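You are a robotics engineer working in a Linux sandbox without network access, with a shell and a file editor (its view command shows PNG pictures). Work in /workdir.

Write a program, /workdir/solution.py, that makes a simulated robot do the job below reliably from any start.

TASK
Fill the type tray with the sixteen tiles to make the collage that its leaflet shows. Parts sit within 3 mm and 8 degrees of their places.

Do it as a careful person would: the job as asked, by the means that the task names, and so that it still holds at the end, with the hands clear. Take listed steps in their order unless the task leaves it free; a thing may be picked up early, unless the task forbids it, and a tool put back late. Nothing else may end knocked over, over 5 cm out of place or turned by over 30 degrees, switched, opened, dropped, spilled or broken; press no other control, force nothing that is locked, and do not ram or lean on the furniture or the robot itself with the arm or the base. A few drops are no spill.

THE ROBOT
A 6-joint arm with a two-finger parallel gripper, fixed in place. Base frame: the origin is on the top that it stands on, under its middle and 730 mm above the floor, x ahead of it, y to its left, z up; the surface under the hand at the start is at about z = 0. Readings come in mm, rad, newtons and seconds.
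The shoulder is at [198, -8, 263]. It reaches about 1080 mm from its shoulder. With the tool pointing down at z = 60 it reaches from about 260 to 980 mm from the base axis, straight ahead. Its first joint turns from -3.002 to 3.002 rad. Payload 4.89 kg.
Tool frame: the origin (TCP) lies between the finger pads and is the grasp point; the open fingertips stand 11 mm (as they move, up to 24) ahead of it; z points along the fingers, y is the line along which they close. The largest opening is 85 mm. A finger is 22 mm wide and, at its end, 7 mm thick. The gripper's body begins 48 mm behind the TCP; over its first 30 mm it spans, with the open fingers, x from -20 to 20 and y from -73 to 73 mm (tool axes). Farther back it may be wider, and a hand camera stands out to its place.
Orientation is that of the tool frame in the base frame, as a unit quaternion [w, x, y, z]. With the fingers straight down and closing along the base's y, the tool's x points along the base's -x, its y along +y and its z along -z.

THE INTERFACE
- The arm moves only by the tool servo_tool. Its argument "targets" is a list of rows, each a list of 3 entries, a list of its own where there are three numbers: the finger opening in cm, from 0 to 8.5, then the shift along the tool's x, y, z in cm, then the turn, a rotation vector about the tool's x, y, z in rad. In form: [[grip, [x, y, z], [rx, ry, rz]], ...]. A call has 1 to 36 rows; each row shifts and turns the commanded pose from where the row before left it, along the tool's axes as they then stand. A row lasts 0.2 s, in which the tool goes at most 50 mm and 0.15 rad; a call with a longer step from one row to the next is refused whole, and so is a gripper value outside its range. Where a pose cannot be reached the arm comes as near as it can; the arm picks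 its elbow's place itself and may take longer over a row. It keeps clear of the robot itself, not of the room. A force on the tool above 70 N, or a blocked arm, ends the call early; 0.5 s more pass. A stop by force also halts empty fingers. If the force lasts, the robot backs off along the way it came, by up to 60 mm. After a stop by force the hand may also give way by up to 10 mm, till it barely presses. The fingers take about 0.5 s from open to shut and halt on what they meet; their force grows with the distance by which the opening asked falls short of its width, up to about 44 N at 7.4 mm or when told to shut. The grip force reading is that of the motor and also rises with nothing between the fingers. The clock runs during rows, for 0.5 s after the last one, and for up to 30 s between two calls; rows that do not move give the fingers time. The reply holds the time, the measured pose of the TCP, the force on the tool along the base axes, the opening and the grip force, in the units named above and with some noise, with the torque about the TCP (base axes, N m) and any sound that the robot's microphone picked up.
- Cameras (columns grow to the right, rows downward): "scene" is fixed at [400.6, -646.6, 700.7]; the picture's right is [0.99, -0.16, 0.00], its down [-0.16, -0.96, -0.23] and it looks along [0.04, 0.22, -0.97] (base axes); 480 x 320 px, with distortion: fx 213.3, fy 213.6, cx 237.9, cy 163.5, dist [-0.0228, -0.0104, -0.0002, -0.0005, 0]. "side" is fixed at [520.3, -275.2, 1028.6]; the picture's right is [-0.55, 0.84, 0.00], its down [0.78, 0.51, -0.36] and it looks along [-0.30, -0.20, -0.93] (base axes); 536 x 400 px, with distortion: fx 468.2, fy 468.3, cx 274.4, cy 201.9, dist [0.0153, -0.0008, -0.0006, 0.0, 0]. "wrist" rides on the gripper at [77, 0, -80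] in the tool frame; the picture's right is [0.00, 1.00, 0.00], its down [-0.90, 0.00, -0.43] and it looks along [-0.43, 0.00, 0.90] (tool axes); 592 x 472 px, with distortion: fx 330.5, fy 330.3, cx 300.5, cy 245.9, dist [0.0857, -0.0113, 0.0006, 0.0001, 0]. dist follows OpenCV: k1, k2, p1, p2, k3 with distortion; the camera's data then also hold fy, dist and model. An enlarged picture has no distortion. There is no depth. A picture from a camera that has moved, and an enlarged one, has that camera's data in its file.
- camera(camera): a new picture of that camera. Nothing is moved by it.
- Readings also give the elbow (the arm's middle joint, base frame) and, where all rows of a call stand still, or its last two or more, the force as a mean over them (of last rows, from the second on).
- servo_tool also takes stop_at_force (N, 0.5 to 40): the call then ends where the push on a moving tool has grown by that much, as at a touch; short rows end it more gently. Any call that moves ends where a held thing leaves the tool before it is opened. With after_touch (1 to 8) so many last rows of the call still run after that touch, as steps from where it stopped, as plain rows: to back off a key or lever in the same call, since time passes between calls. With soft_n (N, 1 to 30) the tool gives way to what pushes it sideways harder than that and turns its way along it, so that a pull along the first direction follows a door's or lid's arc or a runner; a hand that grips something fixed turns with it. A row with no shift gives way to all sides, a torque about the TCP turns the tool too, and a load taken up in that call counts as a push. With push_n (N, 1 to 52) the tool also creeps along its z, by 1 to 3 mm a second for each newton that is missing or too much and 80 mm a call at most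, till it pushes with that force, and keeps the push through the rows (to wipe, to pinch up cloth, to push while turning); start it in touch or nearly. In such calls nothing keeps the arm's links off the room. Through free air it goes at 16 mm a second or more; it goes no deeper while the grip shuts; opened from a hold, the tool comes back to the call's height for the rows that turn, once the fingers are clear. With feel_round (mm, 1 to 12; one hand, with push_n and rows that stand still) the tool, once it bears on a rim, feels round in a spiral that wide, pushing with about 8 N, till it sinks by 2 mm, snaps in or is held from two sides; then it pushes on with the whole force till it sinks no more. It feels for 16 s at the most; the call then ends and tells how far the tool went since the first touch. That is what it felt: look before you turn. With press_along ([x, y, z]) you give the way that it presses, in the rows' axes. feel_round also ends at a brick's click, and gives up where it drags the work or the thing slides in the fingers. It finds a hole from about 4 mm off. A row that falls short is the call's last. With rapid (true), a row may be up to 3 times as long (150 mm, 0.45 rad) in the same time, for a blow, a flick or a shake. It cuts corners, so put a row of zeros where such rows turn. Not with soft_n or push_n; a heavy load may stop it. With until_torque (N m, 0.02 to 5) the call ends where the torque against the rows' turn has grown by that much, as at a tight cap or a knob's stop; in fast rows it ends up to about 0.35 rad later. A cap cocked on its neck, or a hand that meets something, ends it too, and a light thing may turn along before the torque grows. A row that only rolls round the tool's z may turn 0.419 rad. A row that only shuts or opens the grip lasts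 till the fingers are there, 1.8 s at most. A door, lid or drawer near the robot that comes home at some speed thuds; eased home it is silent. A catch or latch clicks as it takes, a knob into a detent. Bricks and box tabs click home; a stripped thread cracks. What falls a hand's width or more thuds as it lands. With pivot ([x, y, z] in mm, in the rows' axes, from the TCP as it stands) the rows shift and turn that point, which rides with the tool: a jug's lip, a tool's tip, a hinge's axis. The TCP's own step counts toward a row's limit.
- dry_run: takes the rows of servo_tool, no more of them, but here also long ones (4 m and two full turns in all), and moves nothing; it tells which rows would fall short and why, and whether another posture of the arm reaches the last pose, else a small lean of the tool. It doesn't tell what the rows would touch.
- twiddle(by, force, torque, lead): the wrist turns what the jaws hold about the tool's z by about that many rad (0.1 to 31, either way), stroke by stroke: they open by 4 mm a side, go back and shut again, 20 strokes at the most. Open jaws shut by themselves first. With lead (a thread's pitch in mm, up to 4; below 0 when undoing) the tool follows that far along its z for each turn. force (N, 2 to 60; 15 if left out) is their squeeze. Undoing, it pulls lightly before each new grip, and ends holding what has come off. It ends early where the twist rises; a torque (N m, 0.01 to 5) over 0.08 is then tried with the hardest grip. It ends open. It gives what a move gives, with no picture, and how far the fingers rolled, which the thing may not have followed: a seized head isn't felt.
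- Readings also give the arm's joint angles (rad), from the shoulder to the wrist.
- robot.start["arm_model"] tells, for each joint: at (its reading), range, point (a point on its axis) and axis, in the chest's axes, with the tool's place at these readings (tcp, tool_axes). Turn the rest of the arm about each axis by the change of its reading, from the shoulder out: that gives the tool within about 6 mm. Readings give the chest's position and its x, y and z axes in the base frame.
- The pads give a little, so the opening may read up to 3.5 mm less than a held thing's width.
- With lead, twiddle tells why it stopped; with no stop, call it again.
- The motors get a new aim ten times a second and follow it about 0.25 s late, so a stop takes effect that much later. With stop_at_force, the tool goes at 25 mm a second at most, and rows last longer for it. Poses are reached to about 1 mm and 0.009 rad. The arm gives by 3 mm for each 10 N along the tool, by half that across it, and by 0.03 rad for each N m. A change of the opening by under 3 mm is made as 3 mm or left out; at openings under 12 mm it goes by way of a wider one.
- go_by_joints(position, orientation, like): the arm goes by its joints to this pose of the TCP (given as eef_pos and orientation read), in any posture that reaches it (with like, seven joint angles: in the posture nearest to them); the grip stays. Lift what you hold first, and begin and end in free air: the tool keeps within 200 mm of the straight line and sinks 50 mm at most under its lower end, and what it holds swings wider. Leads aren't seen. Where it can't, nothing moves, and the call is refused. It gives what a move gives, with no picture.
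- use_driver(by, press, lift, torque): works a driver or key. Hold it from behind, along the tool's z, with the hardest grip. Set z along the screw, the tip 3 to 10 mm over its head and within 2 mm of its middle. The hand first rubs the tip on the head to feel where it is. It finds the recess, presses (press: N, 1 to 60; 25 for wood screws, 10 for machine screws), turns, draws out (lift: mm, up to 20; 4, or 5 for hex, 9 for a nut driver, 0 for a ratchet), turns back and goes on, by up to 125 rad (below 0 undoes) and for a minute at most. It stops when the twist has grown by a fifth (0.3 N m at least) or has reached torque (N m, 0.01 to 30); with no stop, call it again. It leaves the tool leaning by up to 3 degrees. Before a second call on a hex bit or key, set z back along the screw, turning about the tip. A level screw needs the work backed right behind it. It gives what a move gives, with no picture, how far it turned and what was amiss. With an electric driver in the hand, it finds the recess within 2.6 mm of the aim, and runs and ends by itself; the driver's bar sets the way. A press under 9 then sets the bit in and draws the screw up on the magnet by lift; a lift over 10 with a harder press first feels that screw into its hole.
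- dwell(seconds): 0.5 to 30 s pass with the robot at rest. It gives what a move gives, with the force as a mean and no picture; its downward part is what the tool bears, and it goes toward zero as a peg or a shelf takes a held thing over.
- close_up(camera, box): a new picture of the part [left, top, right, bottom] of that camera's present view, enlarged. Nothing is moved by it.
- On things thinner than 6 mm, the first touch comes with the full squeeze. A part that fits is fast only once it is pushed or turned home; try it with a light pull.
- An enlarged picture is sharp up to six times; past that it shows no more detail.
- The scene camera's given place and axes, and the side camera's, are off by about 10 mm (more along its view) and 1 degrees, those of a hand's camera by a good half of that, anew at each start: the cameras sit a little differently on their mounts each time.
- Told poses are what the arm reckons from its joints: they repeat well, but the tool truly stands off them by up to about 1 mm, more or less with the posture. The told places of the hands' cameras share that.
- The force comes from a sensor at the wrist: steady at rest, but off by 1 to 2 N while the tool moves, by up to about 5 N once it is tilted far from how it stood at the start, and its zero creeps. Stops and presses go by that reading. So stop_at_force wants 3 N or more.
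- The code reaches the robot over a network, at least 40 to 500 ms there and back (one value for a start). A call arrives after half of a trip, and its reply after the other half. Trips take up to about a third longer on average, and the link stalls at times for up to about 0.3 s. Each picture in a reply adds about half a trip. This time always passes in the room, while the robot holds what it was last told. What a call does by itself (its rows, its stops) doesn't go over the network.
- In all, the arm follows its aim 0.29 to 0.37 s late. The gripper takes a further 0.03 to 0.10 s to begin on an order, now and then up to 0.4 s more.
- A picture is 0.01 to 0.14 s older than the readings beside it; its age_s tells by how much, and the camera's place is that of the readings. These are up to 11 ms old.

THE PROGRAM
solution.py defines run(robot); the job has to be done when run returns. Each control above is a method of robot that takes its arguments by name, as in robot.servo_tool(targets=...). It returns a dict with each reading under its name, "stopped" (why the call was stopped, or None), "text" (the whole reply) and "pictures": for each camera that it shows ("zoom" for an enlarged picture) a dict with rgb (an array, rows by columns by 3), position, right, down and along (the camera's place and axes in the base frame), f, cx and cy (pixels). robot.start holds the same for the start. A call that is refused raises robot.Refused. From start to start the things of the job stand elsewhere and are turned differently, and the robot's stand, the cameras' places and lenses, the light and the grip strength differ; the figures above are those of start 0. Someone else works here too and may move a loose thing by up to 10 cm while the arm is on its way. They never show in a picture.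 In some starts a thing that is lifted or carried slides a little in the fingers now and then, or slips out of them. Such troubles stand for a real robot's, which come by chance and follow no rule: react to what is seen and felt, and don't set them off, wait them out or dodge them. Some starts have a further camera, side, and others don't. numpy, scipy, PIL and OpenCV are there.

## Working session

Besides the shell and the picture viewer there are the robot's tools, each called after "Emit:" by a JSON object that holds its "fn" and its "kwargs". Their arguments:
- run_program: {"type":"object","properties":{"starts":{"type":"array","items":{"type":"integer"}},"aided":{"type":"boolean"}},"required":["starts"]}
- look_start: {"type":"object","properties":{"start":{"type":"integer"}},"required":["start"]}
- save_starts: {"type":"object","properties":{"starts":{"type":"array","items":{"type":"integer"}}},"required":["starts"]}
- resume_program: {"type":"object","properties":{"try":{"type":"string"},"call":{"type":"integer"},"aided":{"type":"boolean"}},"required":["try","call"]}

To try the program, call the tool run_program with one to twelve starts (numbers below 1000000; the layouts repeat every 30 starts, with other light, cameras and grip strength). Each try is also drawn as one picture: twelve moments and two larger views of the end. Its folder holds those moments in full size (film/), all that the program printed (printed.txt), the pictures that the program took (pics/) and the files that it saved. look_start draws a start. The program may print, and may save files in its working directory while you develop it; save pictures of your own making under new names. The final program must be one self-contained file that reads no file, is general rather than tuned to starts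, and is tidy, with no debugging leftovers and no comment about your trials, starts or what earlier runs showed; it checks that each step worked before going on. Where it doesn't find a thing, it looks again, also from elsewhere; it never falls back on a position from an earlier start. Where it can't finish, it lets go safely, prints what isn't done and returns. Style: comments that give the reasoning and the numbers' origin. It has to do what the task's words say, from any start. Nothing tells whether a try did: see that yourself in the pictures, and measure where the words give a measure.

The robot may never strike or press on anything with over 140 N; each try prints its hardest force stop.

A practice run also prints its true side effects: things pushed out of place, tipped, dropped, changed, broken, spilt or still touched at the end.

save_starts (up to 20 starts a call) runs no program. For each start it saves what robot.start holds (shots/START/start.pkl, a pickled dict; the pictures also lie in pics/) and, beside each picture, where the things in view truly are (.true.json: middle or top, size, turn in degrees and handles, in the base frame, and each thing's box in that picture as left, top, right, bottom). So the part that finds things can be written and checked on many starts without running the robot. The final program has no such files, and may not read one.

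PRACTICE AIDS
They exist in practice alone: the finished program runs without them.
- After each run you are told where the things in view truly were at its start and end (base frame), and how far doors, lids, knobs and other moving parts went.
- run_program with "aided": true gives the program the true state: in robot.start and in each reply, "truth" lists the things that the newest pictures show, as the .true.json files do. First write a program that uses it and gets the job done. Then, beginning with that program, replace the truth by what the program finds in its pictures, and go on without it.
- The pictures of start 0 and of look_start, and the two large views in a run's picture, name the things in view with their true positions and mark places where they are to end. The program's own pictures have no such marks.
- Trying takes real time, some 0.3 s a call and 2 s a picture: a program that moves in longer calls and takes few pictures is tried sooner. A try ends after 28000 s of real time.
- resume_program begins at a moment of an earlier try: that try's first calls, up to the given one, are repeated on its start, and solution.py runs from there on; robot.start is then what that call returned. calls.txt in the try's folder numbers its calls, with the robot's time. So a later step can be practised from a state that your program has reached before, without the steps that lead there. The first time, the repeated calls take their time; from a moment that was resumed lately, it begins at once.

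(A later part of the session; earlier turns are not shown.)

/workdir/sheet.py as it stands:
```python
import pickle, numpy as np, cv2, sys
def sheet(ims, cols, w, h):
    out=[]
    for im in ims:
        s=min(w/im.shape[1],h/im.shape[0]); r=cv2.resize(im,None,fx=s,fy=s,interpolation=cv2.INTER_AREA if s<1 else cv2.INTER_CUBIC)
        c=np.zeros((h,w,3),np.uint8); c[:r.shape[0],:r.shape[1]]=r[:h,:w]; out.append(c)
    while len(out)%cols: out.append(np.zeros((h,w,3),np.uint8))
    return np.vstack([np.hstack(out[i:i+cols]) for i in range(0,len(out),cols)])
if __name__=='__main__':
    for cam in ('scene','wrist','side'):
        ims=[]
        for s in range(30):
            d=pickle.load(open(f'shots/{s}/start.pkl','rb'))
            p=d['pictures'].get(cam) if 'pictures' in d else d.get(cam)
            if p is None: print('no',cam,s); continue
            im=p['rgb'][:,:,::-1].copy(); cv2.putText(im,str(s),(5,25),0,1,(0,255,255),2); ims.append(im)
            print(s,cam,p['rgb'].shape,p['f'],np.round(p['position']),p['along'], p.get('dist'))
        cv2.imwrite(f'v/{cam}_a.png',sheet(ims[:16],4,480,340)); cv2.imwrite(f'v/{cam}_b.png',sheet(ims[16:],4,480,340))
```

View /workdir/v/a.png

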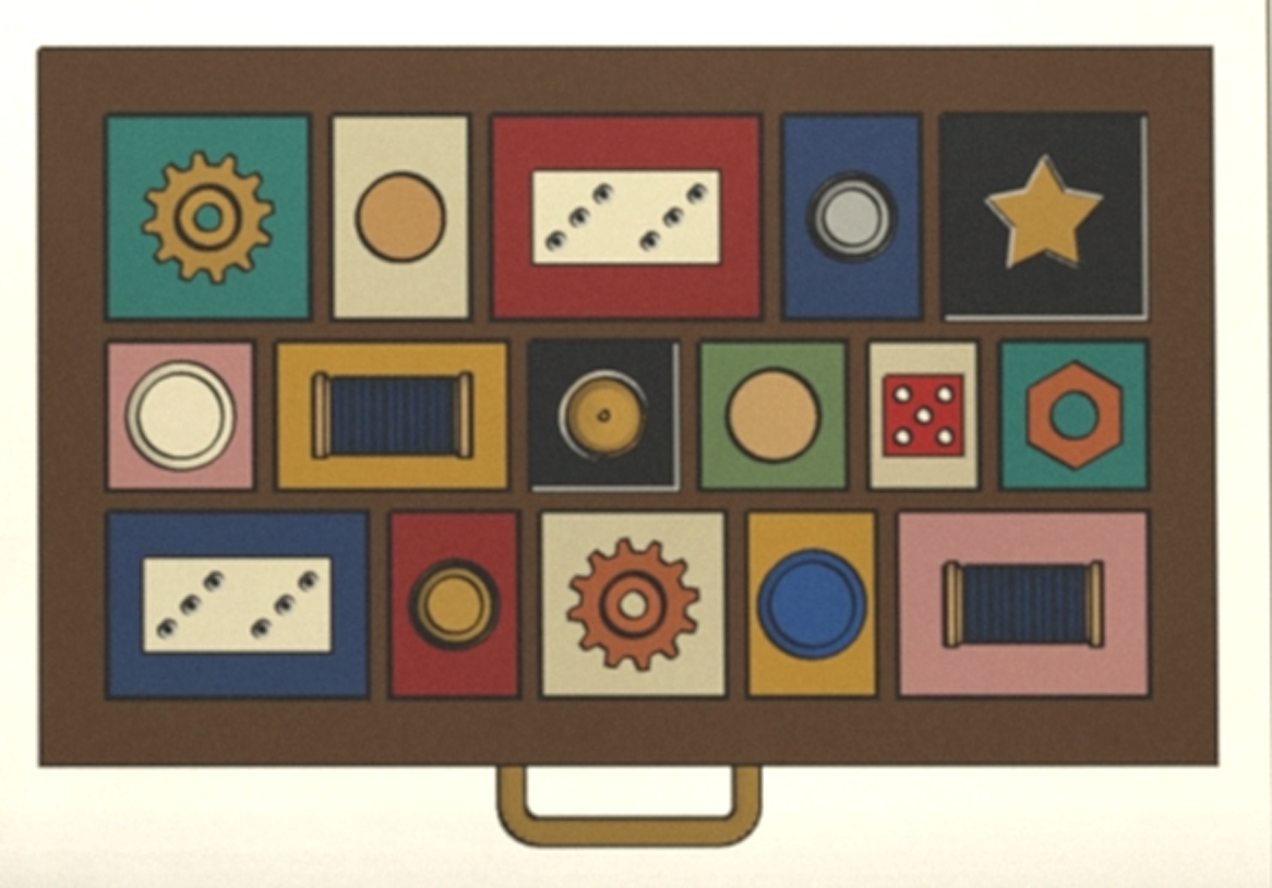

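```bash
cd /workdir; cat > devlib.py <<'E'
import numpy as np, cv2, os, sys, pickle, json
from scipy.spatial.transform import Rotation as Rot
def R_of(q): return Rot.from_quat([q[1],q[2],q[3],q[0]]).as_matrix()
def down(yaw, lean=0.):
    R0=np.array([[-1,0,0],[0,1,0],[0,0,-1.]])
    return Rot.from_euler('z',yaw).as_matrix()@Rot.from_euler('y',-lean).as_matrix()@R0
class A:
    def __init__(s,robot):
        s.r=robot; s.last=robot.start; s.p=np.array(s.last['eef_pos']); s.R=R_of(s.last['orientation']); s.g=8.5; s.v=False; s.log=[]
    def move(s,p,R,step=45,**kw):
        p=np.array(p,float); rv=Rot.from_matrix(s.R.T@R).as_rotvec()
        n=int(max(1,np.ceil(np.linalg.norm(p-s.p)/step),np.ceil(np.linalg.norm(rv)/0.14)))
        rows=[];Rc=s.R
        for i in range(n):
            rows.append([s.g,(Rc.T@(p-s.p)/n/10).tolist(),(rv/n).tolist()]); Rc=Rc@Rot.from_rotvec(rv/n).as_matrix()
        for i in range(0,n,36): s.last=s.r.servo_tool(targets=rows[i:i+36],**kw)
        s.p=p;s.R=R
        if s.v or s.last['stopped']: s.show()
    def show(s,tag=''):
        print(tag,'cmd',np.round(s.p,2),'err',np.round(s.last['eef_pos']-s.p,2),np.round(Rot.from_matrix(R_of(s.last['orientation'])@s.R.T).as_rotvec(),4),s.last['stopped'],s.last['time'],s.last['wrist_force'],s.last['opening'],s.last['gripper_force'])
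    def snap(s,tag,P=None,r=45):
        if P is None: pic=s.r.camera(camera='wrist')['pictures']['wrist']
        else:
            M=np.array([[0,1,0],[-.9028,0,-.4301],[-.4301,0,.9028]])
            c=M@(s.R.T@(np.array(P)-s.p)-[77,0,-80]); u=300.5+330.5*c[0]/c[2]; v=245.9+330.5*c[1]/c[2]; h=330.5*r/c[2]
            pic=s.r.close_up(camera='wrist',box=[int(max(0,u-h*1.25)),int(max(0,v-h)),int(min(592,u+h*1.25)),int(min(472,v+h))])['pictures']['zoom']
        s.log.append(dict(tag=tag,pic=pic,read={k:v for k,v in s.last.items() if k not in('pictures','text')},p=s.p,R=s.R))
    def save(s): pickle.dump(s.log,open('log.pkl','wb'))
E
cat devlib.py > solution.py; cat >> solution.py <<'E'
def run(robot):
    a=A(robot); a.v=True; rad=np.radians
    T={t['name']:t for t in robot.start['truth']}
    c=np.array([320,-450,37.])
    a.move([300,-450,250],down(0))
    for k in range(3): a.last=robot.dwell(seconds=0.5); a.show('dwell')
    for d in (0.2,0.2,0.2,0.2,-0.2,-0.2,-0.2,-0.2,1,-1):
        a.move(a.p+[d,d,0],a.R)
    a.v=False
    for yaw,lean,dist in [(0,0,250),(0,-25,240),(-50,0,240),(-90,-10,250),(-140,0,250),(-180,-15,260),(-90,0,300),(0,10,260),(50,0,260),(90,-15,260),(0,-25,330)]:
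        R=down(rad(yaw),rad(lean)); dirn=R@np.array([-0.33,0,0.944]); cam=c-dirn*dist
        a.move(cam-R@[77,0,-80],R); a.show(); a.snap('tray')
    a.move([300,-450,200],down(0))
    T['pink bobbin tile']=dict(centre=[440,-355,27],yaw=30)
    for n,t in T.items():
        if n=='type tray': continue
        P=np.array(t['centre'],float)
        for yaw,lean in [(-40,-20),(0,0),(40,25)]:
            R=down(rad(yaw),rad(lean)); dirn=R@np.array([-0.43,0,0.9]); cam=P-dirn*(200 if lean<20 else 240)
            p=cam-R@[77,0,-80]
            if np.hypot(*p[:2])<330 and lean>20: continue
            a.move(p,R); a.snap(n,P,38)
        a.move(a.p+[0,0,40],a.R)
    a.save()
E
```

```text
(no output)
```

Emit:
{"fn": "run_program", "kwargs": {"starts": [0], "aided": true}}

```text
start 0: the program ran to its end; ended at 203 s after 145 calls; force stops 1, the hardest at 94 N; side effects: none; picture: runs/006_start0/film.png
truly, at the start (base frame, mm): type tray middle [311.0, -450.0, 25.0], turned -90.0 degrees; teal cog tile middle [257.0, -623.0, 26.0], turned -33.0 degrees; cream cork tile middle [115.0, -430.0, 17.0], turned 178.0 degrees; red domino tile middle [328.0, -771.0, 25.0], turned 87.0 degrees; blue thimble tile middle [187.0, -832.0, 25.0], turned -129.0 degrees; black star tile middle [435.0, -791.0, 26.0], turned -79.0 degrees; pink knob tile middle [468.0, -720.0, 28.0], turned -91.0 degrees; yellow bobbin tile middle [322.0, -245.0, 27.0], turned 10.0 degrees; black finial tile middle [265.0, -55.0, 20.0], turned 176.0 degrees; green reel tile middle [348.0, -155.0, 30.0], turned 149.0 degrees; cream die tile middle [448.0, -483.0, 27.0], turned 162.0 degrees; teal nut tile middle [295.0, -178.0, 26.0], turned -176.0 degrees; blue domino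 tile middle [150.0, -305.0, 25.0], turned 176.0 degrees; red thimble tile middle [397.0, -670.0, 29.0], turned -126.0 degrees; cream cog tile middle [98.0, -495.0, 14.0], turned -53.0 degrees; yellow knob tile middle [394.0, -267.0, 28.0], turned 117.0 degrees
truly, at the end (base frame, mm): type tray middle [271.0, -368.0, 25.0], turned -80.0 degrees; teal cog tile middle [242.0, -639.0, 26.0], turned -20.0 degrees; cream cork tile middle [115.0, -430.0, 17.0], turned 178.0 degrees; red domino tile middle [328.0, -771.0, 25.0], turned 87.0 degrees; blue thimble tile middle [187.0, -832.0, 25.0], turned -128.0 degrees; black star tile middle [435.0, -791.0, 26.0], turned -79.0 degrees; pink knob tile middle [468.0, -720.0, 28.0], turned -91.0 degrees; yellow bobbin tile middle [313.0, -218.0, 27.0], turned 10.0 degrees; black finial tile middle [265.0, -55.0, 20.0], turned 176.0 degrees; green reel tile middle [348.0, -155.0, 30.0], turned 149.0 degrees; cream die tile middle [448.0, -483.0, 27.0], turned 163.0 degrees; teal nut tile middle [295.0, -178.0, 26.0], turned -176.0 degrees; blue domino tile middle [150.0, -305.0, 25.0], turned 176.0 degrees; red thimble tile middle [397.0, -670.0, 29.0], turned -126.0 degrees; cream cog tile middle [98.0, -495.0, 14.0], turned -53.0 degrees; yellow knob tile middle [394.0, -267.0, 28.0], turned 117.0 degrees
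one 6.6 [-0.4, 0.4, -0.3] 85.3 0.0
 cmd [ 300.4 -449.6  250. ] err [-0.3  0.   0.3] [0.    0.    0.002] None 7.8 [-0.6, 0.3, -0.2] 85.3 0.1
 cmd [ 300.6 -449.4  250. ] err [-0.5 -0.2  0.3] [0.    0.    0.002] None 9.0 [-0.5, 0.2, -0.3] 85.3 0.1
 cmd [ 300.8 -449.2  250. ] err [0.  0.  0.3] [0.    0.    0.002] None 10.2 [-1.0, 0.3, -0.3] 85.3 0.1
 cmd [ 300.6 -449.4  250. ] err [0.1 0.1 0.2] [0.    0.    0.002] None 11.4 [-0.9, 0.0, -0.5] 85.3 0.1
 cmd [ 300.4 -449.6  250. ] err [0.3 0.3 0.2] [0.    0.    0.002] None 12.6 [-0.8, 0.5, -0.2] 85.3 0.1
 cmd [ 300.2 -449.8  250. ] err [-0.2  0.   0.2] [0.    0.    0.002] None 13.8 [-0.7, 0.5, -0.2] 85.3 0.1
 cmd [ 300. -450.  250.] err [0.1 0.2 0.2] [0.    0.    0.002] None 15.0 [-0.8, 0.3, -0.3] 85.3 0.1
 cmd [ 301. -449.  250.] err [0.4 0.  0.2] [0.    0.    0.002] None 16.1 [-0.5, 0.3, 0.4] 85.3 0.0
 cmd [ 300. -450.  250.] err [0.2 0.2 0.1] [0.    0.    0.002] None 17.3 [-0.4, -0.3, 0.3] 85.3 0.0
 cmd [ 314.5 -450.   193. ] err [-0.2  0.4 -0.1] [0.    0.002 0.002] None 18.7 [-0.7, 0.0, 0.2] 85.3 0.1
 cmd [ 379.95 -450.    170.76] err [-0.05  0.1   0.54] [-0.0024 -0.0007 -0.0015] None 20.9 [-0.9, 0.0, -0.5] 85.3 0.2
 cmd [ 318.59 -448.31  183.56] err [ 0.11 -0.29 -0.06] [ 0.0001 -0.0045 -0.001 ] None 23.7 [0.3, 0.2, 0.1] 85.3 0.0
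 cmd [ 320.   -471.67  191.59] err [-0.4  -0.23  0.01] [ 0.0026  0.0017 -0.0027] None 26.3 [-0.6, 0.2, 0.4] 85.3 0.1
 cmd [ 324.21 -446.46  193.  ] err [-0.21 -0.34 -0.4 ] [-0.0056 -0.0021  0.0023] None 29.2 [-0.3, -0.5, 0.2] 85.3 0.0
 cmd [ 285.68 -450.    199.08] err [-0.08  0.    0.32] [ 0.0022 -0.0011 -0.0017] None 31.8 [-0.1, -0.8, -0.5] 85.3 0.1
 cmd [ 320.  -428.   240.2] err [ 0.5 -0.5  0. ] [ 0.0014 -0.0014 -0.0028] None 35.6 [-0.6, -0.3, -0.2] 85.3 0.0
 cmd [ 282.61 -450.    198.4 ] err [-0.41 -0.4  -0.2 ] [ 0.0022  0.0003 -0.0018] None 39.5 [0.1, -0.2, 0.2] 85.3 0.0
 cmd [ 314.34 -456.74  202.44] err [-0.34 -0.76 -0.34] [ 0.001   0.0027 -0.0035] None 42.4 [-0.5, -0.1, 0.1] 85.3 0.1
 cmd [ 320.   -415.68  199.08] err [0.5  0.18 0.32] [ 0.0008  0.0028 -0.0004] None 45.0 [-0.1, -0.6, -0.2] 85.3 0.0
 cmd [ 388.93 -450.    260.31] err [-0.13 -0.3  -0.31] [-0.0004  0.0051 -0.002 ] None 48.8 [-0.7, 0.0, -0.8] 85.3 0.1
 cmd [ 459.72 -371.55  124.05] err [ 80.18 -44.85 -25.95] [-0.141  -0.3097  0.5777] stopped in row 12: the force on the tool passed its limit at 94 N (the readings are from after the stop); the commanded pose is now the measured one 195.6 [-4.3, -0.7, 0.9] 85.3 0.1
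```

```bash
ls /workdir/runs
```

```text
002_start1
004_start0
005_start0
006_start0
```

```bash
cd /workdir; head -5 runs/006_start0/printed.txt | cut -c1-200; python3 - <<'E'
import pickle, numpy as np
L=pickle.load(open('runs/006_start0/log.pkl','rb'))
for i,l in enumerate(L):
    if i<11 or i>44: print(i,l['tag'],np.round(l['p']),l['read']['eef_pos'],l['read']['joint angles'],l['read']['time'],l['read'].get('joints allow a turn about the tool\'s z of'))
print(L[-1]['read'].keys())
E
```

```text
 cmd [ 300. -450.  250.] err [0.5 0.5 0. ] [0.    0.002 0.002] None 1.7 [-0.3, 0.4, -0.3] 85.3 0.0
dwell cmd [ 300. -450.  250.] err [0.1 0.4 0.3] [0.    0.    0.002] None 3.0 [-0.6, 0.2, -0.1] 85.3 0.1
dwell cmd [ 300. -450.  250.] err [0.1 0.4 0.3] [0.    0.    0.002] None 4.2 [-0.4, 0.1, -0.2] 85.3 0.1
dwell cmd [ 300. -450.  250.] err [0.1 0.4 0.3] [0.    0.    0.002] None 5.5 [-0.5, 0.2, -0.2] 85.3 0.0
 cmd [ 300.2 -449.8  250. ] err [-0.1  0.2  0.3] [0.    0.    0.002] None 6.6 [-0.4, 0.4, -0.3] 85.3 0.0
0 tray [ 314. -450.  193.] [314.3, -449.6, 192.9] [-1.318, 0.216, 0.0, 2.023, 2.239, 1.571, -1.319] 18.7 [4.363, -1.745]
1 tray [ 380. -450.  171.] [379.9, -449.9, 171.3] [-1.037, 0.457, 0.0, 1.742, 1.967, 1.944, -0.99] 20.9 [4.014, -1.92]
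2 tray [ 319. -448.  184.] [318.7, -448.6, 183.5] [-1.311, 0.234, 0.0, 2.032, 2.267, 1.567, -0.436] 23.7 [3.491, -2.618]
3 tray [ 320. -472.  192.] [319.6, -471.9, 191.6] [-1.337, 0.326, 0.0, 1.834, 1.99, 1.531, 0.232] 26.3 [2.793, -3.142]
4 tray [ 324. -446.  193.] [324.0, -446.8, 192.6] [-1.299, 0.222, 0.0, 2.021, 2.246, 1.569, 1.143] 29.2 [1.92, -4.189]
5 tray [ 286. -450.  199.] [285.6, -450.0, 199.4] [-1.508, 0.141, 0.0, 2.129, 2.285, 1.307, 1.637] 31.8 [1.396, -4.538]
6 tray [ 320. -428.  240.] [320.5, -428.5, 240.2] [-1.295, 0.113, 0.0, 2.002, 2.114, 1.571, 0.279] 35.6 [2.793, -3.316]
7 tray [ 283. -450.  198.] [282.2, -450.4, 198.2] [-1.47, 0.15, 0.0, 2.107, 2.272, 1.396, -1.466] 39.5 [4.538, -1.571]
8 tray [ 314. -457.  202.] [314.0, -457.5, 202.1] [-1.321, 0.216, 0.0, 1.993, 2.208, 1.573, -2.19] 42.4 [5.236, -0.873]
9 tray [ 320. -416.  199.] [320.5, -415.5, 199.4] [-1.244, 0.103, 0.0, 2.251, 2.599, 1.656, -2.824] 45.0 [5.76, -0.175]
10 tray [ 389. -450.  260.] [388.8, -450.3, 260.0] [-1.023, 0.368, 0.0, 1.613, 1.74, 1.944, -0.976] 48.8 [4.014, -2.094]
45 red thimble tile [ 417. -687.  126.] [587.8, -745.9, 166.0] [-1.107, 1.344, 0.0, 0.101, 1.447, 1.553, -1.026] 165.7 [4.014, -1.92]
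46 red thimble tile [ 388. -670.  129.] [555.9, -749.1, 157.4] [-1.225, 1.031, 0.0, 0.829, 2.009, 1.241, -1.819] 168.3 [4.887, -1.222]
47 red thimble tile [ 335. -722.  141.] [546.7, -787.6, 161.5] [-1.288, 1.382, 0.0, 0.091, 1.4, 1.08, -2.335] 170.5 [5.411, -0.698]
48 cream cog tile [ 118. -512.  111.] [296.2, -655.7, 51.1] [-1.384, 0.791, 0.0, 1.545, 2.347, 1.672, -0.946] 175.5 [4.014, -2.094]
49 cream cog tile [  89. -495.  114.] [264.5, -647.9, 47.0] [-1.543, 0.73, 0.0, 1.787, 2.697, 1.354, -1.799] 178.0 [4.712, -1.222]
50 cream cog tile [  36. -547.  126.] [224.0, -709.9, 60.0] [-1.672, 0.897, 0.0, 1.299, 1.936, 1.141, -2.763] 180.7 [5.76, -0.175]
51 yellow knob tile [ 414. -284.  125.] [512.3, -353.7, 62.0] [-0.859, 0.586, 0.0, 1.892, 2.426, 1.667, -0.428] 185.7 [3.316, -2.618]
52 yellow knob tile [ 385. -267.  128.] [485.3, -346.4, 56.3] [-0.967, 0.545, 0.0, 2.217, 3.03, 1.491, -1.232] 188.3 [4.189, -1.745]
53 yellow knob tile [ 332. -319.  140.] [445.3, -408.7, 71.0] [-1.272, 0.539, 0.0, 2.068, 2.541, 1.079, -2.32] 190.9 [5.236, -0.698]
54 pink bobbin tile [ 460. -372.  124.] [539.9, -416.4, 98.1] [-0.922, 0.604, 0.0, 1.735, 2.334, 1.587, -0.806] 195.6 [3.84, -2.269]
55 pink bobbin tile [ 431. -355.  127.] [508.3, -417.9, 90.6] [-1.079, 0.545, 0.0, 2.025, 2.784, 1.306, -1.62] 198.2 [4.538, -1.396]
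56 pink bobbin tile [ 378. -407.  139.] [487.6, -489.0, 101.0] [-1.26, 0.668, 0.0, 1.662, 2.093, 1.033, -2.667] 200.8 [5.585, -0.349]
dict_keys(['stopped', 'time', 'eef_pos', 'orientation', 'wrist_force', 'ft_torque', 'opening', 'gripper_force', 'joint angles', 'elbow', "joints allow a turn about the tool's z of", 'chest position', 'chest axes', 'stops so far', 'truth'])
```

View /workdir/runs/006_start0/film.png

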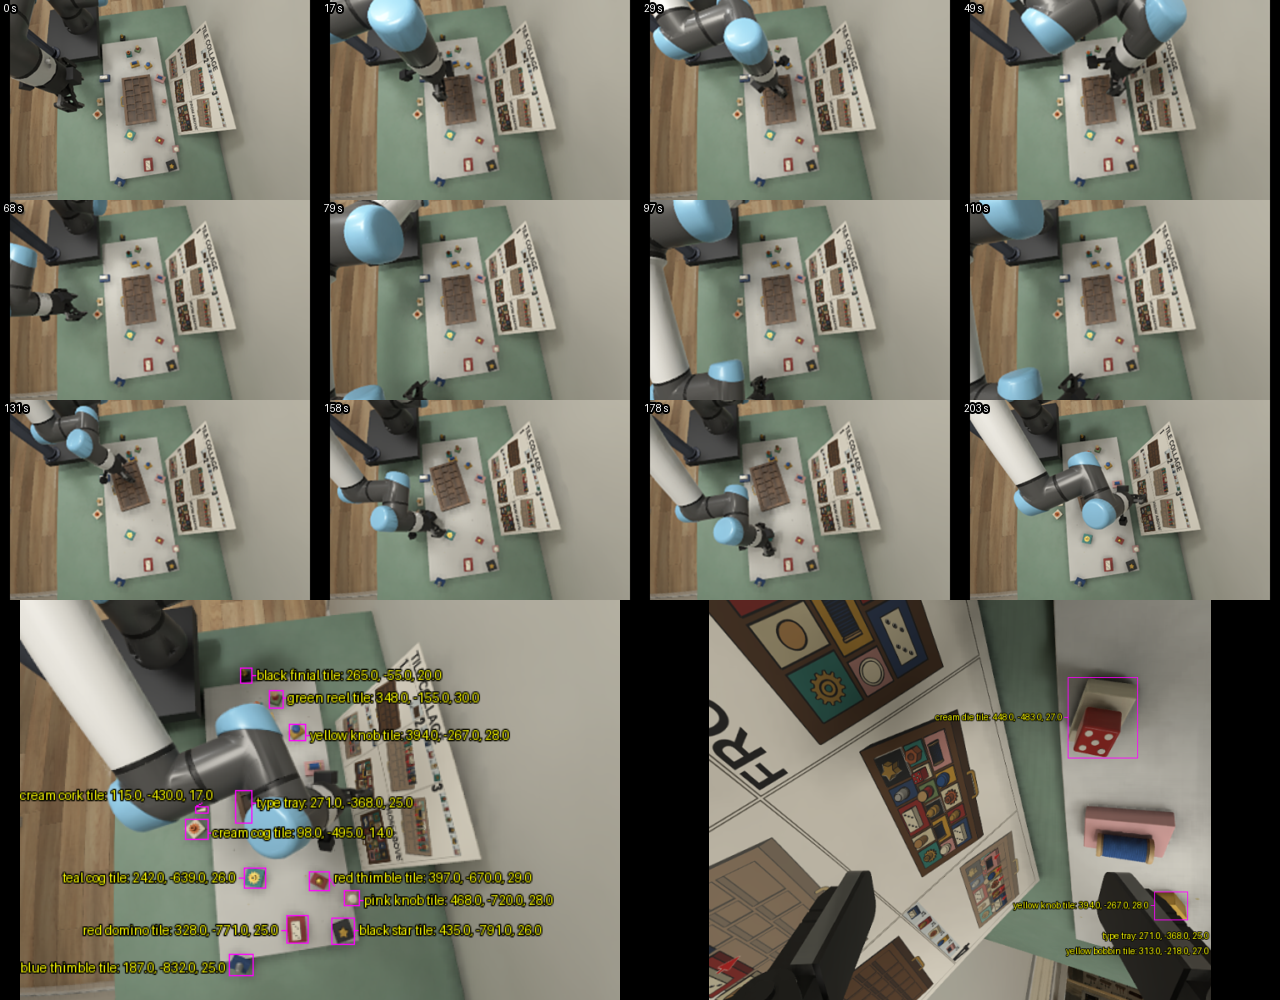

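```bash
cd /workdir; python3 - <<'E'
import pickle, numpy as np
L=pickle.load(open('runs/006_start0/log.pkl','rb'))
for i,l in enumerate(L):
    if 11<=i<=36: print(i,l['tag'],np.round(l['p']),np.round(l['read']['eef_pos']-l['p'],1),l['read']['joint angles'],l['read']['time'],[k for k in l['read'] if k not in L[0]['read']])
E
```

```text
11 teal cog tile [ 277. -640.  123.] [-1.2  0.2  0.7] [-1.368, 0.768, 0.0, 1.309, 1.799, 1.784, -0.637] 53.1 []
12 teal cog tile [ 248. -623.  126.] [-1.2  0.3  0.2] [-1.487, 0.583, 0.0, 1.677, 2.26, 1.573, -1.485] 55.7 []
13 teal cog tile [ 195. -675.  138.] [-1.7  0.4  0.2] [-1.679, 0.749, 0.0, 1.314, 1.742, 1.271, -2.428] 58.3 []
14 cream cork tile [ 135. -447.  114.] [-0.9  0.5  0.4] [-1.564, 0.353, 0.0, 2.079, 2.203, 1.834, -0.833] 63.4 []
15 cream cork tile [ 106. -430.  117.] [-0.1  0.7  1.2] [-1.778, 0.197, 0.0, 2.33, 2.532, 1.573, -1.773] 66.0 []
16 cream cork tile [  53. -482.  129.] [17.7 18.  -3.6] [-1.936, 0.295, 0.0, 2.103, 2.161, 1.4, -2.417] 68.4 ['out of reach, approached as far as the arm can']
17 red domino tile [ 348. -788.  122.] [-71.2 -27.7 -19.2] [-1.391, 1.419, 0.0, 0.086, 1.215, 1.854, -0.449] 73.5 ['out of reach, approached as far as the arm can']
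18 red domino tile [ 319. -771.  125.] [-67.9 -22.4 -17.2] [-1.464, 0.948, 0.0, 1.061, 2.049, 1.686, -1.288] 76.2 []
19 red domino tile [ 266. -823.  137.] [-74.3 -11.3  -9. ] [-1.648, 1.126, 0.0, 0.618, 1.548, 1.318, -2.187] 78.8 []
20 blue thimble tile [ 207. -849.  122.] [-79.5  -1.   -0.4] [-1.559, 1.358, 0.0, 0.173, 1.293, 1.895, -0.618] 83.7 []
21 blue thimble tile [ 178. -832.  125.] [-75.5   4.3   1.8] [-1.649, 0.949, 0.0, 1.014, 2.021, 1.681, -1.473] 86.3 []
22 blue thimble tile [ 125. -884.  137.] [-81.9  15.2  10. ] [-1.806, 1.358, 0.0, 0.093, 1.222, 1.351, -2.342] 89.3 []
23 black star tile [ 455. -808.  123.] [-176.   -48.8  -11.6] [-1.429, 1.426, 0.0, 0.051, 1.344, 1.726, -0.941] 93.9 ['out of reach, approached as far as the arm can']
24 black star tile [ 426. -791.  126.] [-178.8  -55.   -17. ] [-1.546, 1.047, 0.0, 0.867, 1.972, 1.436, -1.763] 96.5 []
25 black star tile [ 373. -843.  138.] [-151.4  -40.1  -23.4] [-1.627, 1.401, 0.0, 0.11, 1.354, 1.251, -2.309] 98.7 ['out of reach, approached as far as the arm can']
26 pink knob tile [ 488. -737.  125.] [-146.1  -49.7  -38.1] [-1.321, 1.183, 0.0, 0.613, 1.613, 1.803, -0.524] 103.7 []
27 pink knob tile [ 459. -720.  128.] [-144.7  -47.4  -39.3] [-1.405, 0.913, 0.0, 1.213, 2.251, 1.611, -1.347] 106.3 []
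28 pink knob tile [ 406. -772.  140.] [-148.3  -41.8  -32.2] [-1.588, 1.063, 0.0, 0.819, 1.737, 1.243, -2.271] 108.8 []
29 yellow bobbin tile [ 342. -262.  124.] [-117.   -49.8  -89. ] [-1.316, 0.387, 0.0, 2.433, 2.649, 1.792, -0.511] 113.8 []
30 yellow bobbin tile [ 313. -245.  127.] [-116.3  -43.   -89.7] [-1.55, 0.379, 0.0, 2.745, 3.238, 1.585, -1.466] 116.3 []
31 yellow bobbin tile [ 260. -297.  139.] [-100.1  -22.1  -98.2] [-1.859, 0.295, 0.0, 2.658, 2.871, 1.353, -2.267] 118.9 ['out of reach, approached as far as the arm can']
32 black finial tile [285. -72. 117.] [-108.6 -217.3  -49.9] [-1.777, 0.129, 0.0, 2.735, 2.848, 1.41, -2.0] 122.0 ['out of reach, approached as far as the arm can']
33 black finial tile [256. -55. 120.] [ -95.  -240.   -59.8] [-1.981, 0.166, 0.0, 2.738, 2.77, 1.25, -2.597] 124.1 ['out of reach, approached as far as the arm can']
34 green reel tile [ 368. -172.  127.] [ -47.6 -156.9  -41.9] [-1.229, 0.269, 0.0, 2.37, 2.616, 1.567, -1.133] 128.0 []
35 green reel tile [ 339. -155.  130.] [ -50.8 -176.1  -53.8] [-1.538, 0.264, 0.0, 2.562, 2.852, 1.222, -2.131] 130.6 []
36 green reel tile [ 286. -207.  142.] [ -14.5 -194.9  -58.5] [-1.62, 0.429, 0.0, 2.107, 2.079, 1.161, -3.06] 133.2 []
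```

```bash
cd /workdir; python3 - <<'E'
import pickle, numpy as np, cv2, json, glob
from sheet import sheet
from devlib import *
L=pickle.load(open('runs/006_start0/log.pkl','rb'))
print(L[16]['read']['out of reach, approached as far as the arm can'], L[17]['read']['out of reach, approached as far as the arm can'])
for l in L[:16:2]:
    p=l['pic']; R=R_of(l['read']['orientation']); print(np.round(R.T@(p['position']-l['read']['eef_pos']),2), np.round(R.T@p['along'],4),np.round(R.T@p['right'],4))
cv2.imwrite('v/a.png',sheet([l['pic']['rgb'][:,:,::-1] for l in L[11:16]]+[L[3]['pic']['rgb'][:,:,::-1]],3,592,476))
for s in range(30):
    th={}
    for f in glob.glob(f'shots/{s}/pics/*.true.json'):
        for t in json.load(open(f))['things']: th[t['name']]=t
    r=sorted((round(np.hypot(t['centre'][0]-60,t['centre'][1])),t['centre'][:2]) for t in th.values()); print(s,r[0],r[-1], end=' | ')
E
```

```text
row 5 (row 5: the arm would meet the robot's body; short by 13.0 mm and 0.14 rad) row 12 (row 12: joint 3 at its end (1 is at the shoulder); short by 17.0 mm and 0.052 rad)
[ 76.46  -0.35 -78.75] [-0.4319 -0.0025  0.9019] [-4.0e-04  1.0e+00  2.4e-03]
[ 76.37   0.25 -78.91] [-0.4325 -0.003   0.9016] [-0.0023  1.      0.0023]
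[ 77.43   0.72 -79.06] [-4.307e-01  2.000e-04  9.025e-01] [-4.e-04  1.e+00 -5.e-04]
[ 76.81   0.69 -78.69] [-0.4318 -0.0013  0.902 ] [6.0e-04 1.0e+00 1.6e-03]
[ 76.05  -0.37 -79.33] [-0.4281 -0.0014  0.9038] [-1.0e-04  1.0e+00  1.6e-03]
[ 75.76  -0.31 -79.56] [-0.4301 -0.0016  0.9028] [0.     1.     0.0017]
[ 75.96  -0.75 -79.35] [-0.4309 -0.0013  0.9023] [-9.e-04  1.e+00  1.e-03]
[ 75.5    0.83 -79.64] [-0.429  -0.0035  0.9033] [-4.0e-04  1.0e+00  3.7e-03]
0 (212, [265.0, -55.0]) (875, [435.0, -791.0]) | 1 (283, [296.0, -156.0]) (879, [909.0, -227.0]) | 2 (200, [222.0, -117.0]) (911, [490.0, -803.0]) | 3 (192, [225.0, -98.0]) (898, [492.0, -787.0]) | 4 (256, [267.0, -150.0]) (903, [480.0, -799.0]) | 5 (159, [192.0, -88.0]) (861, [441.0, -772.0]) | 6 (231, [238.0, -148.0]) (902, [457.0, -810.0]) | 7 (303, [342.0, -112.0]) (853, [862.0, -291.0]) | 8 (197, [239.0, -82.0]) (873, [246.0, -853.0]) | 9 (189, [238.0, -65.0]) (876, [453.0, -783.0]) | 10 (190, [218.0, -105.0]) (873, [373.0, -815.0]) | 11 (221, [239.0, -129.0]) (850, [496.0, -730.0]) | 12 (213, [254.0, -88.0]) (891, [498.0, -776.0]) | 13 (256, [267.0, -150.0]) (886, [494.0, -772.0]) | 14 (167, [216.0, -60.0]) (869, [364.0, -814.0]) | 15 (194, [218.0, -113.0]) (890, [489.0, -780.0]) | 16 (308, [259.0, -235.0]) (880, [491.0, -767.0]) | 17 (228, [221.0, -162.0]) (905, [489.0, -797.0]) | 18 (284, [267.0, -195.0]) (869, [500.0, -749.0]) | 19 (200, [219.0, -122.0]) (916, [491.0, -808.0]) | 20 (159, [216.0, -33.0]) (863, [335.0, -818.0]) | 21 (211, [218.0, -140.0]) (854, [444.0, -763.0]) | 22 (206, [194.0, -157.0]) (863, [486.0, -751.0]) | 23 (285, [161.0, -266.0]) (826, [423.0, -742.0]) | 24 (266, [225.0, -209.0]) (910, [461.0, -817.0]) | 25 (282, [191.0, -250.0]) (907, [454.0, -817.0]) | 26 (283, [296.0, -156.0]) (826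, [858.0, -212.0]) | 27 (209, [237.0, -111.0]) (865, [408.0, -792.0]) | 28 (256, [267.0, -150.0]) (862, [339.0, -816.0]) | 29 (233, [221.0, -168.0]) (925, [486.0, -821.0]) | 
```

View /workdir/v/a.png

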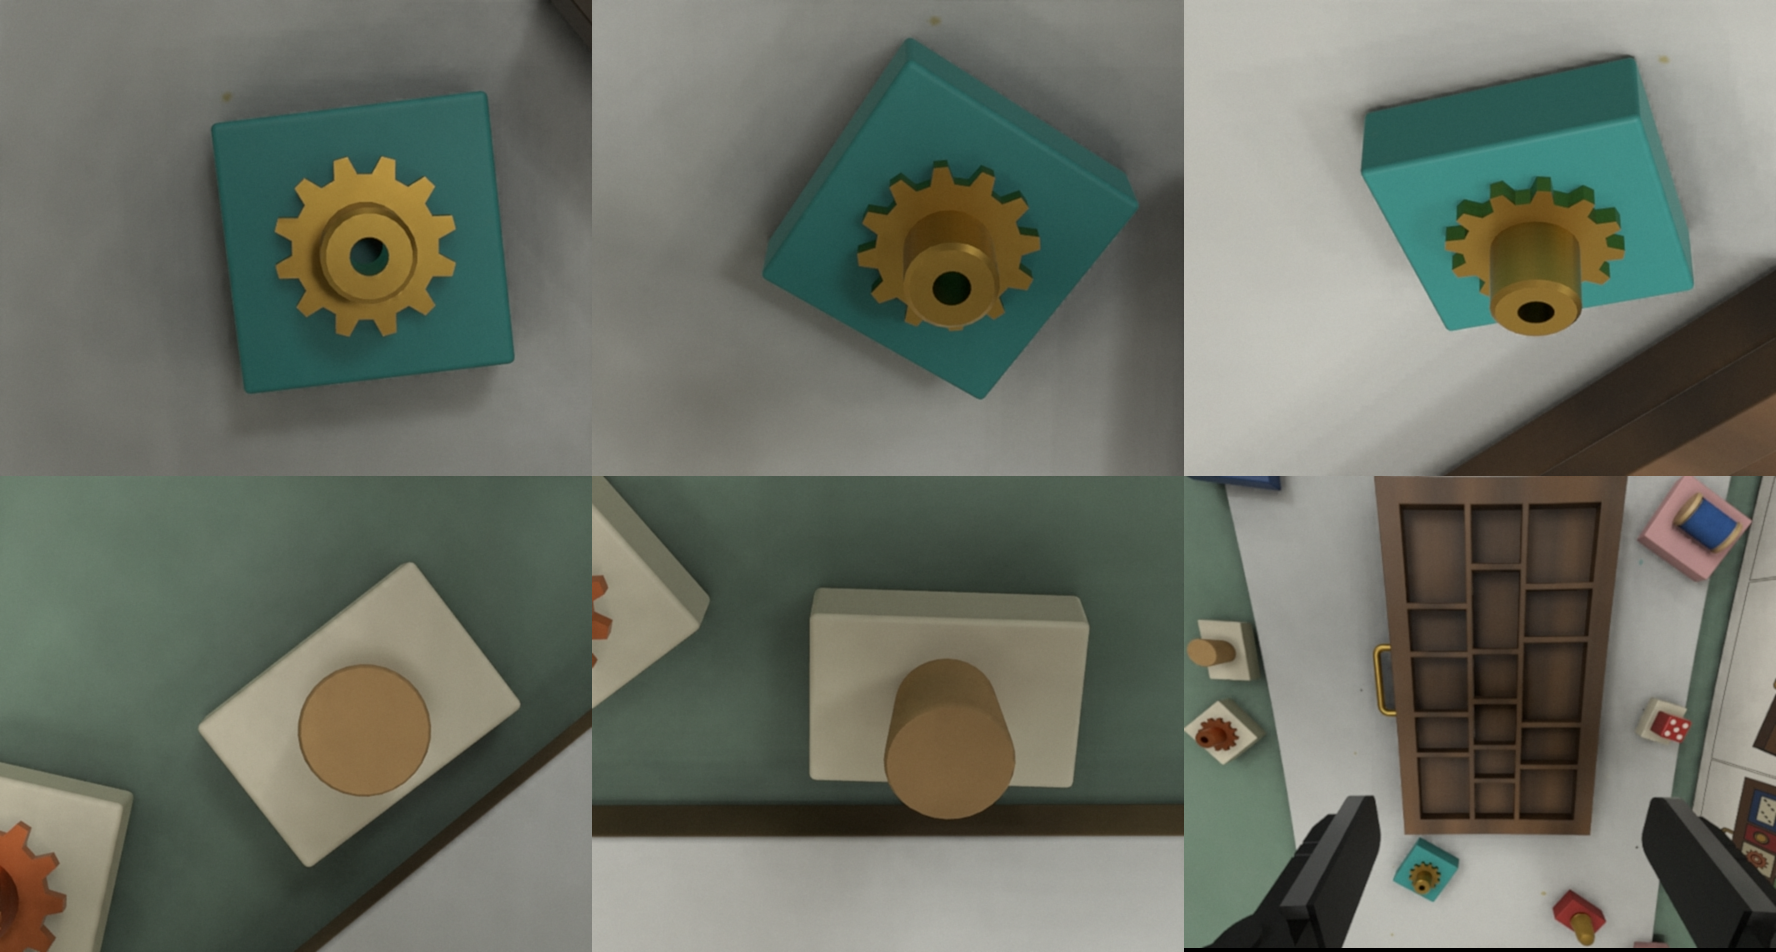

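```bash
cd /workdir; cat > devlib.py <<'E'
import numpy as np, cv2, os, sys, pickle, json
from scipy.spatial.transform import Rotation as Rot
rad=np.radians
def R_of(q): return Rot.from_quat([q[1],q[2],q[3],q[0]]).as_matrix()
def rot(v): return cv2.Rodrigues(np.asarray(v,float))[0]
def rvec(R): return Rot.from_matrix(R).as_rotvec()
def down(yaw, lean=0.):
    R0=np.array([[-1,0,0],[0,1,0],[0,0,-1.]])
    return rot([0,0,yaw])@rot([0,-lean,0])@R0
class Kin:
    def __init__(s,start):
        m=start['arm_model']; k=[0,1,3,4,5,6]; s.k=k
        c=np.array(start['chest position']); s.q0=np.array(m['at'])[k]; s.lim=np.array(m['range'])[k]
        s.pt=np.array(m['point'])[k]+c; s.ax=np.array(m['axis'])[k]; s.ax/=np.linalg.norm(s.ax,axis=1)[:,None]
        s.tcp=np.array(m['tcp'])+c; s.R=Rot.from_matrix(np.array(m['tool_axes']).T).as_matrix()
    def fk(s,q):
        R=np.eye(3); t=np.zeros(3); P=[];A=[]
        for a,p,d in zip(s.ax,s.pt,q-s.q0):
            P.append(R@p+t);A.append(R@a); r=rot(a*d); t=t+R@(p-r@p); R=R@r
        return R@s.tcp+t,R@s.R,np.array(P),np.array(A)
    def ik(s,p,R):
        q=np.array([np.arctan2(p[1],p[0]-60)-.3,.5,1.7,2.2,1.57,0]); 
        q[5]=rvec(s.fk(q)[1].T@R)[2]*np.sign(s.fk(q)[3][5]@s.fk(q)[1][:,2])
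        for i in range(60):
            p1,R1,P,A=s.fk(q); e=np.r_[(p-p1)/300,rvec(R@R1.T)]
            if np.abs(e).max()<1e-4:
                q[5]=(q[5]+np.pi)%(2*np.pi)-np.pi
                return q if np.all(q>s.lim[:,0]+.03) and np.all(q<s.lim[:,1]-.03) and q[2]>.15 else None
            J=np.vstack([np.cross(A,p1-P).T/300,A.T]); d=np.linalg.solve(J.T@J+1e-4*np.eye(6),J.T@e); q=q+d/max(1,np.abs(d).max()/.4)
        return None
class A:
    def __init__(s,robot):
        s.r=robot; s.k=Kin(robot.start); s.g=8.5; s.v=False; s.log=[]; s.take(robot.start)
    def take(s,r):
        s.last=r; s.p=np.array(r['eef_pos']); s.R=R_of(r['orientation']); s.q=np.array(r['joint angles'])[s.k.k]
    def rows(s,poses):
        rows=[];p,R=s.p,s.R
        for p1,R1 in poses:
            rows.append([s.g,(R.T@(p1-p)/10).tolist(),rvec(R.T@R1).tolist()]); p,R=p1,R1
        return rows
    def move(s,p,R,step=42,check=True,**kw):
        p=np.array(p,float); q=s.k.ik(p,R)
        if q is None: print('no ik',np.round(p)); return False
        n=int(max(1,np.ceil(np.linalg.norm(p-s.p)/step),np.ceil(np.linalg.norm(rvec(s.R.T@R))/0.13),np.ceil(abs(q[5]-s.q[5]-q[0]+s.q[0])/.12)))
        poses=[]; e0=rvec(s.R@s.k.fk(s.q)[1].T)
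        for t in np.arange(1,n+1)/n:
            poses.append((s.p+t*(p-s.p),rot(e0*(1-t))@s.k.fk(s.q+t*(q-s.q))[1]))
        rows=s.rows(poses)
        if check and n<=36:
            d=s.r.dry_run(targets=rows)
            if 'short' in d['text'].lower() and 'no row' not in d['text'].lower(): print('dry',np.round(p),d['text']); return False
        for i in range(0,n,36): s.take(s.r.servo_tool(targets=rows[i:i+36],**kw))
        s.goal=p,R
        if s.v or s.last['stopped']: s.show()
        return True
    def rest(s,t=.5): s.take(s.r.dwell(seconds=t))
    def show(s,tag=''):
        p,R=s.goal
        print(tag,'cmd',np.round(p,2),'err',np.round(s.p-p,2),np.round(rvec(s.R@R.T),4),s.last['stopped'],s.last['time'],s.last['wrist_force'],s.last['opening'],s.last['gripper_force'])
    def snap(s,tag,P=None,r=45):
        if P is None: pic=s.r.camera(camera='wrist')['pictures']['wrist']
        else:
            M=np.array([[0,1,0],[-.9028,0,-.4301],[-.4301,0,.9028]])
            c=M@(s.R.T@(np.array(P)-s.p)-[77,0,-80]); u=300.5+330.5*c[0]/c[2]; v=245.9+330.5*c[1]/c[2]; h=330.5*r/c[2]
            pic=s.r.close_up(camera='wrist',box=[int(max(0,u-h*1.25)),int(max(0,v-h)),int(min(592,u+h*1.25)),int(min(472,v+h))])['pictures']['zoom']
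        s.log.append(dict(tag=tag,pic=pic,read={k:v for k,v in s.last.items() if k not in('pictures','text')}))
    def view(s,tag,P,yaw,lean,dist,r=None,d=(-.43,0,.9)):
        R=down(rad(yaw),rad(lean)); cam=np.array(P)-R@np.array(d)*dist
        if s.move(cam-R@[77,0,-80],R): s.rest(); s.snap(tag,None if r is None else P,r); return True
    def save(s): pickle.dump(s.log,open('log.pkl','wb'))
E
cat devlib.py > solution.py; cat >> solution.py <<'E'
def run(robot):
    a=A(robot)
    T={t['name']:t for t in robot.start['truth']}
    c=np.array([320,-450,37.])
    print(robot.dry_run(targets=[[8.5,[0,0,1],[0,0,0]]]))
    print(robot.dry_run(targets=[[8.5,[0,90,0],[0,0,0]]]))
    for yaw,lean,dist in [(0,0,250),(0,-25,240),(-50,0,240),(-90,-10,250),(-140,0,250),(-180,-15,260),(-90,0,300),(0,10,260),(50,0,260),(80,-15,260),(0,-25,330)]:
        a.view('tray',c,yaw,lean,dist,d=(-.33,0,.944))
    for P in ([270,-360,37],[370,-540,37],[320,-450,37]):
        a.view('trayz',P,0,0,190,40); a.view('trayz',P,-45,10,200,40)
    a.move([300,-450,250],down(0))
    for g in (8.5,6,4,2,1.3,0):
        a.g=g; a.move(a.p,a.R); a.rest(); a.show(); a.snap('fingers')
    a.g=8.5
    for y in (-250,-450,-680):
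        a.view('room',[350,y,0],0,-25,480); 
    a.view('room',[450,-450,100],-90,0,400);a.view('room',[450,-300,100],-90,20,400);a.view('room',[480,-450,100],0,20,400);a.view('room',[480,-650,100],50,10,400)
    a.move([300,-450,200],down(0))
    T['pink bobbin tile']=dict(centre=[440,-355,27],yaw=30)
    for n,t in T.items():
        if n=='type tray': continue
        P=np.array(t['centre'],float); az=np.degrees(np.arctan2(P[1],P[0]-60))
        far=np.hypot(P[0]-60,P[1])>600; near=np.hypot(P[0]-60,P[1])<340
        for yaw,lean in ([(az,-15),(az+30,5),(az-20,35),(az+30,35)] if far else [(-10,-25),(170,0),(-140,30)] if near and P[0]<330 else [(-40,-25),(0,0),(-30,35)]):
            a.view(n,P,yaw,lean,200 if lean<20 else 240,38)
    a.save()
E
```

```text
(no output)
```

Emit:
{"fn": "run_program", "kwargs": {"starts": [0], "aided": true}}

```text
start 0: the program ran to its end; ended at 364 s after 316 calls; force stops 0; side effects: none; picture: runs/007_start0/film.png
truly, at the start (base frame, mm): type tray middle [311.0, -450.0, 25.0], turned -90.0 degrees; teal cog tile middle [257.0, -623.0, 26.0], turned -33.0 degrees; cream cork tile middle [115.0, -430.0, 17.0], turned 178.0 degrees; red domino tile middle [328.0, -771.0, 25.0], turned 87.0 degrees; blue thimble tile middle [187.0, -832.0, 25.0], turned -129.0 degrees; black star tile middle [435.0, -791.0, 26.0], turned -79.0 degrees; pink knob tile middle [468.0, -720.0, 28.0], turned -91.0 degrees; yellow bobbin tile middle [322.0, -245.0, 27.0], turned 10.0 degrees; black finial tile middle [265.0, -55.0, 20.0], turned 176.0 degrees; green reel tile middle [348.0, -155.0, 30.0], turned 149.0 degrees; cream die tile middle [448.0, -483.0, 27.0], turned 162.0 degrees; teal nut tile middle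 [295.0, -178.0, 26.0], turned -176.0 degrees; blue domino tile middle [150.0, -305.0, 25.0], turned 176.0 degrees; red thimble tile middle [397.0, -670.0, 29.0], turned -126.0 degrees; cream cog tile middle [98.0, -495.0, 14.0], turned -53.0 degrees; yellow knob tile middle [394.0, -267.0, 28.0], turned 117.0 degrees
truly, at the end (base frame, mm): type tray middle [311.0, -450.0, 25.0], turned -90.0 degrees; teal cog tile middle [257.0, -623.0, 26.0], turned -33.0 degrees; cream cork tile middle [115.0, -430.0, 17.0], turned 178.0 degrees; red domino tile middle [328.0, -771.0, 25.0], turned 87.0 degrees; blue thimble tile middle [187.0, -832.0, 25.0], turned -129.0 degrees; black star tile middle [435.0, -791.0, 26.0], turned -79.0 degrees; pink knob tile middle [468.0, -720.0, 28.0], turned -91.0 degrees; yellow bobbin tile middle [322.0, -245.0, 27.0], turned 10.0 degrees; black finial tile middle [265.0, -55.0, 20.0], turned 176.0 degrees; green reel tile middle [348.0, -155.0, 30.0], turned 149.0 degrees; cream die tile middle [448.0, -483.0, 27.0], turned 162.0 degrees; teal nut tile middle [295.0, -178.0, 26.0], turned -176.0 degrees; blue domino tile middle [150.0, -305.0, 25.0], turned 176.0 degrees; red thimble tile middle [397.0, -670.0, 29.0], turned -126.0 degrees; cream cog tile middle [98.0, -495.0, 14.0], turned -53.0 degrees; yellow knob tile middle [394.0, -267.0, 28.0], turned 117.0 degrees
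0, -720.0, 28.0], 'size': [31.0, 31.0, 32.0], 'yaw': -91.0, 'tilt': 0, 'foot_top_z': [12.0, 44.0]}, {'name': 'yellow bobbin tile', 'centre': [322.0, -245.0, 27.0], 'size': [49.0, 31.0, 31.0], 'yaw': 10.0, 'tilt': 0, 'foot_top_z': [12.0, 43.0]}, {'name': 'black finial tile', 'centre': [265.0, -55.0, 20.0], 'size': [31.0, 31.0, 39.0], 'yaw': 176.0, 'tilt': 0, 'foot_top_z': [0.0, 39.0]}, {'name': 'green reel tile', 'centre': [348.0, -155.0, 30.0], 'size': [31.0, 31.0, 35.0], 'yaw': 149.0, 'tilt': 0, 'foot_top_z': [12.0, 47.0]}, {'name': 'cream die tile', 'centre': [448.0, -483.0, 27.0], 'size': [23.0, 31.0, 30.0], 'yaw': 162.0, 'tilt': 0, 'foot_top_z': [12.0, 42.0]}, {'name': 'teal nut tile', 'centre': [295.0, -178.0, 26.0], 'size': [31.0, 31.0, 27.0], 'yaw': -176.0, 'tilt': 0, 'foot_top_z': [12.0, 39.0]}, {'name': 'blue domino tile', 'centre': [150.0, -305.0, 25.0], 'size': [55.0, 39.0, 26.0], 'yaw': 176.0, 'tilt': 0, 'foot_top_z': [12.0, 38.0]}, {'name': 'red thimble tile', 'centre': [397.0, -670.0, 29.0], 'size': [27.0, 39.0, 33.0], 'yaw': -126.0, 'tilt': 0, 'foot_top_z': [12.0, 45.0]}, {'name': 'cream cog tile', 'centre': [98.0, -495.0, 14.0], 'size': [39.0, 39.0, 28.0], 'yaw': -53.0, 'tilt': 0, 'foot_top_z': [0.0, 28.0]}, {'name': 'yellow knob tile', 'centre': [394.0, -267.0, 28.0], 'size': [27.0, 39.0, 32.0], 'yaw': 117.0, 'tilt': 0, 'foot_top_z': [12.0, 44.0]}], 'pictures': {}}
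 cmd [ 299.7 -449.4  249.6] err [-0.1 -0.1 -0.1] [0.002 0.    0.   ] None 83.6 [0.4, 0.3, -0.6] 85.3 0.1
 cmd [ 299.6 -449.5  249.5] err [0. 0. 0.] [0. 0. 0.] None 87.0 [0.2, 0.1, -0.4] 60.1 0.1
 cmd [ 299.6 -449.5  249.5] err [ 0.   0.  -0.1] [0. 0. 0.] None 90.3 [0.2, 0.3, -0.3] 40.0 0.1
 cmd [ 299.6 -449.5  249.4] err [0.1 0.  0. ] [0. 0. 0.] None 93.7 [0.2, 0.3, -0.3] 20.0 0.0
 cmd [ 299.7 -449.5  249.4] err [0. 0. 0.] [0. 0. 0.] None 97.1 [0.3, 0.2, -0.5] 13.2 0.1
 cmd [ 299.7 -449.5  249.4] err [0.  0.  0.6] [0. 0. 0.] None 100.5 [0.2, 0.5, -0.3] 0.0 32.9
dry [  29. -380.  113.] would fall short: row 2, 3, 4, 5, 6, 7 (row 2: the arm would meet the robot's body; short by 3.0 mm and 0.035 rad; no clear posture reaches the last pose from here)
no ik [ 190. -849.  124.]
no ik [ 442. -807.  125.]
no ik [ 236. -195.  123.]
no ik [274. -57. 120.]
no ik [ 262. -105.  126.]
dry [  12. -445.  110.] would fall short: row 3, 4, 5, 6, 7 (row 3: the arm would meet the robot's body; short by 8.0 mm and 0.07 rad; no clear posture reaches the last pose from here)
no ik [ 308. -217.  124.]
```

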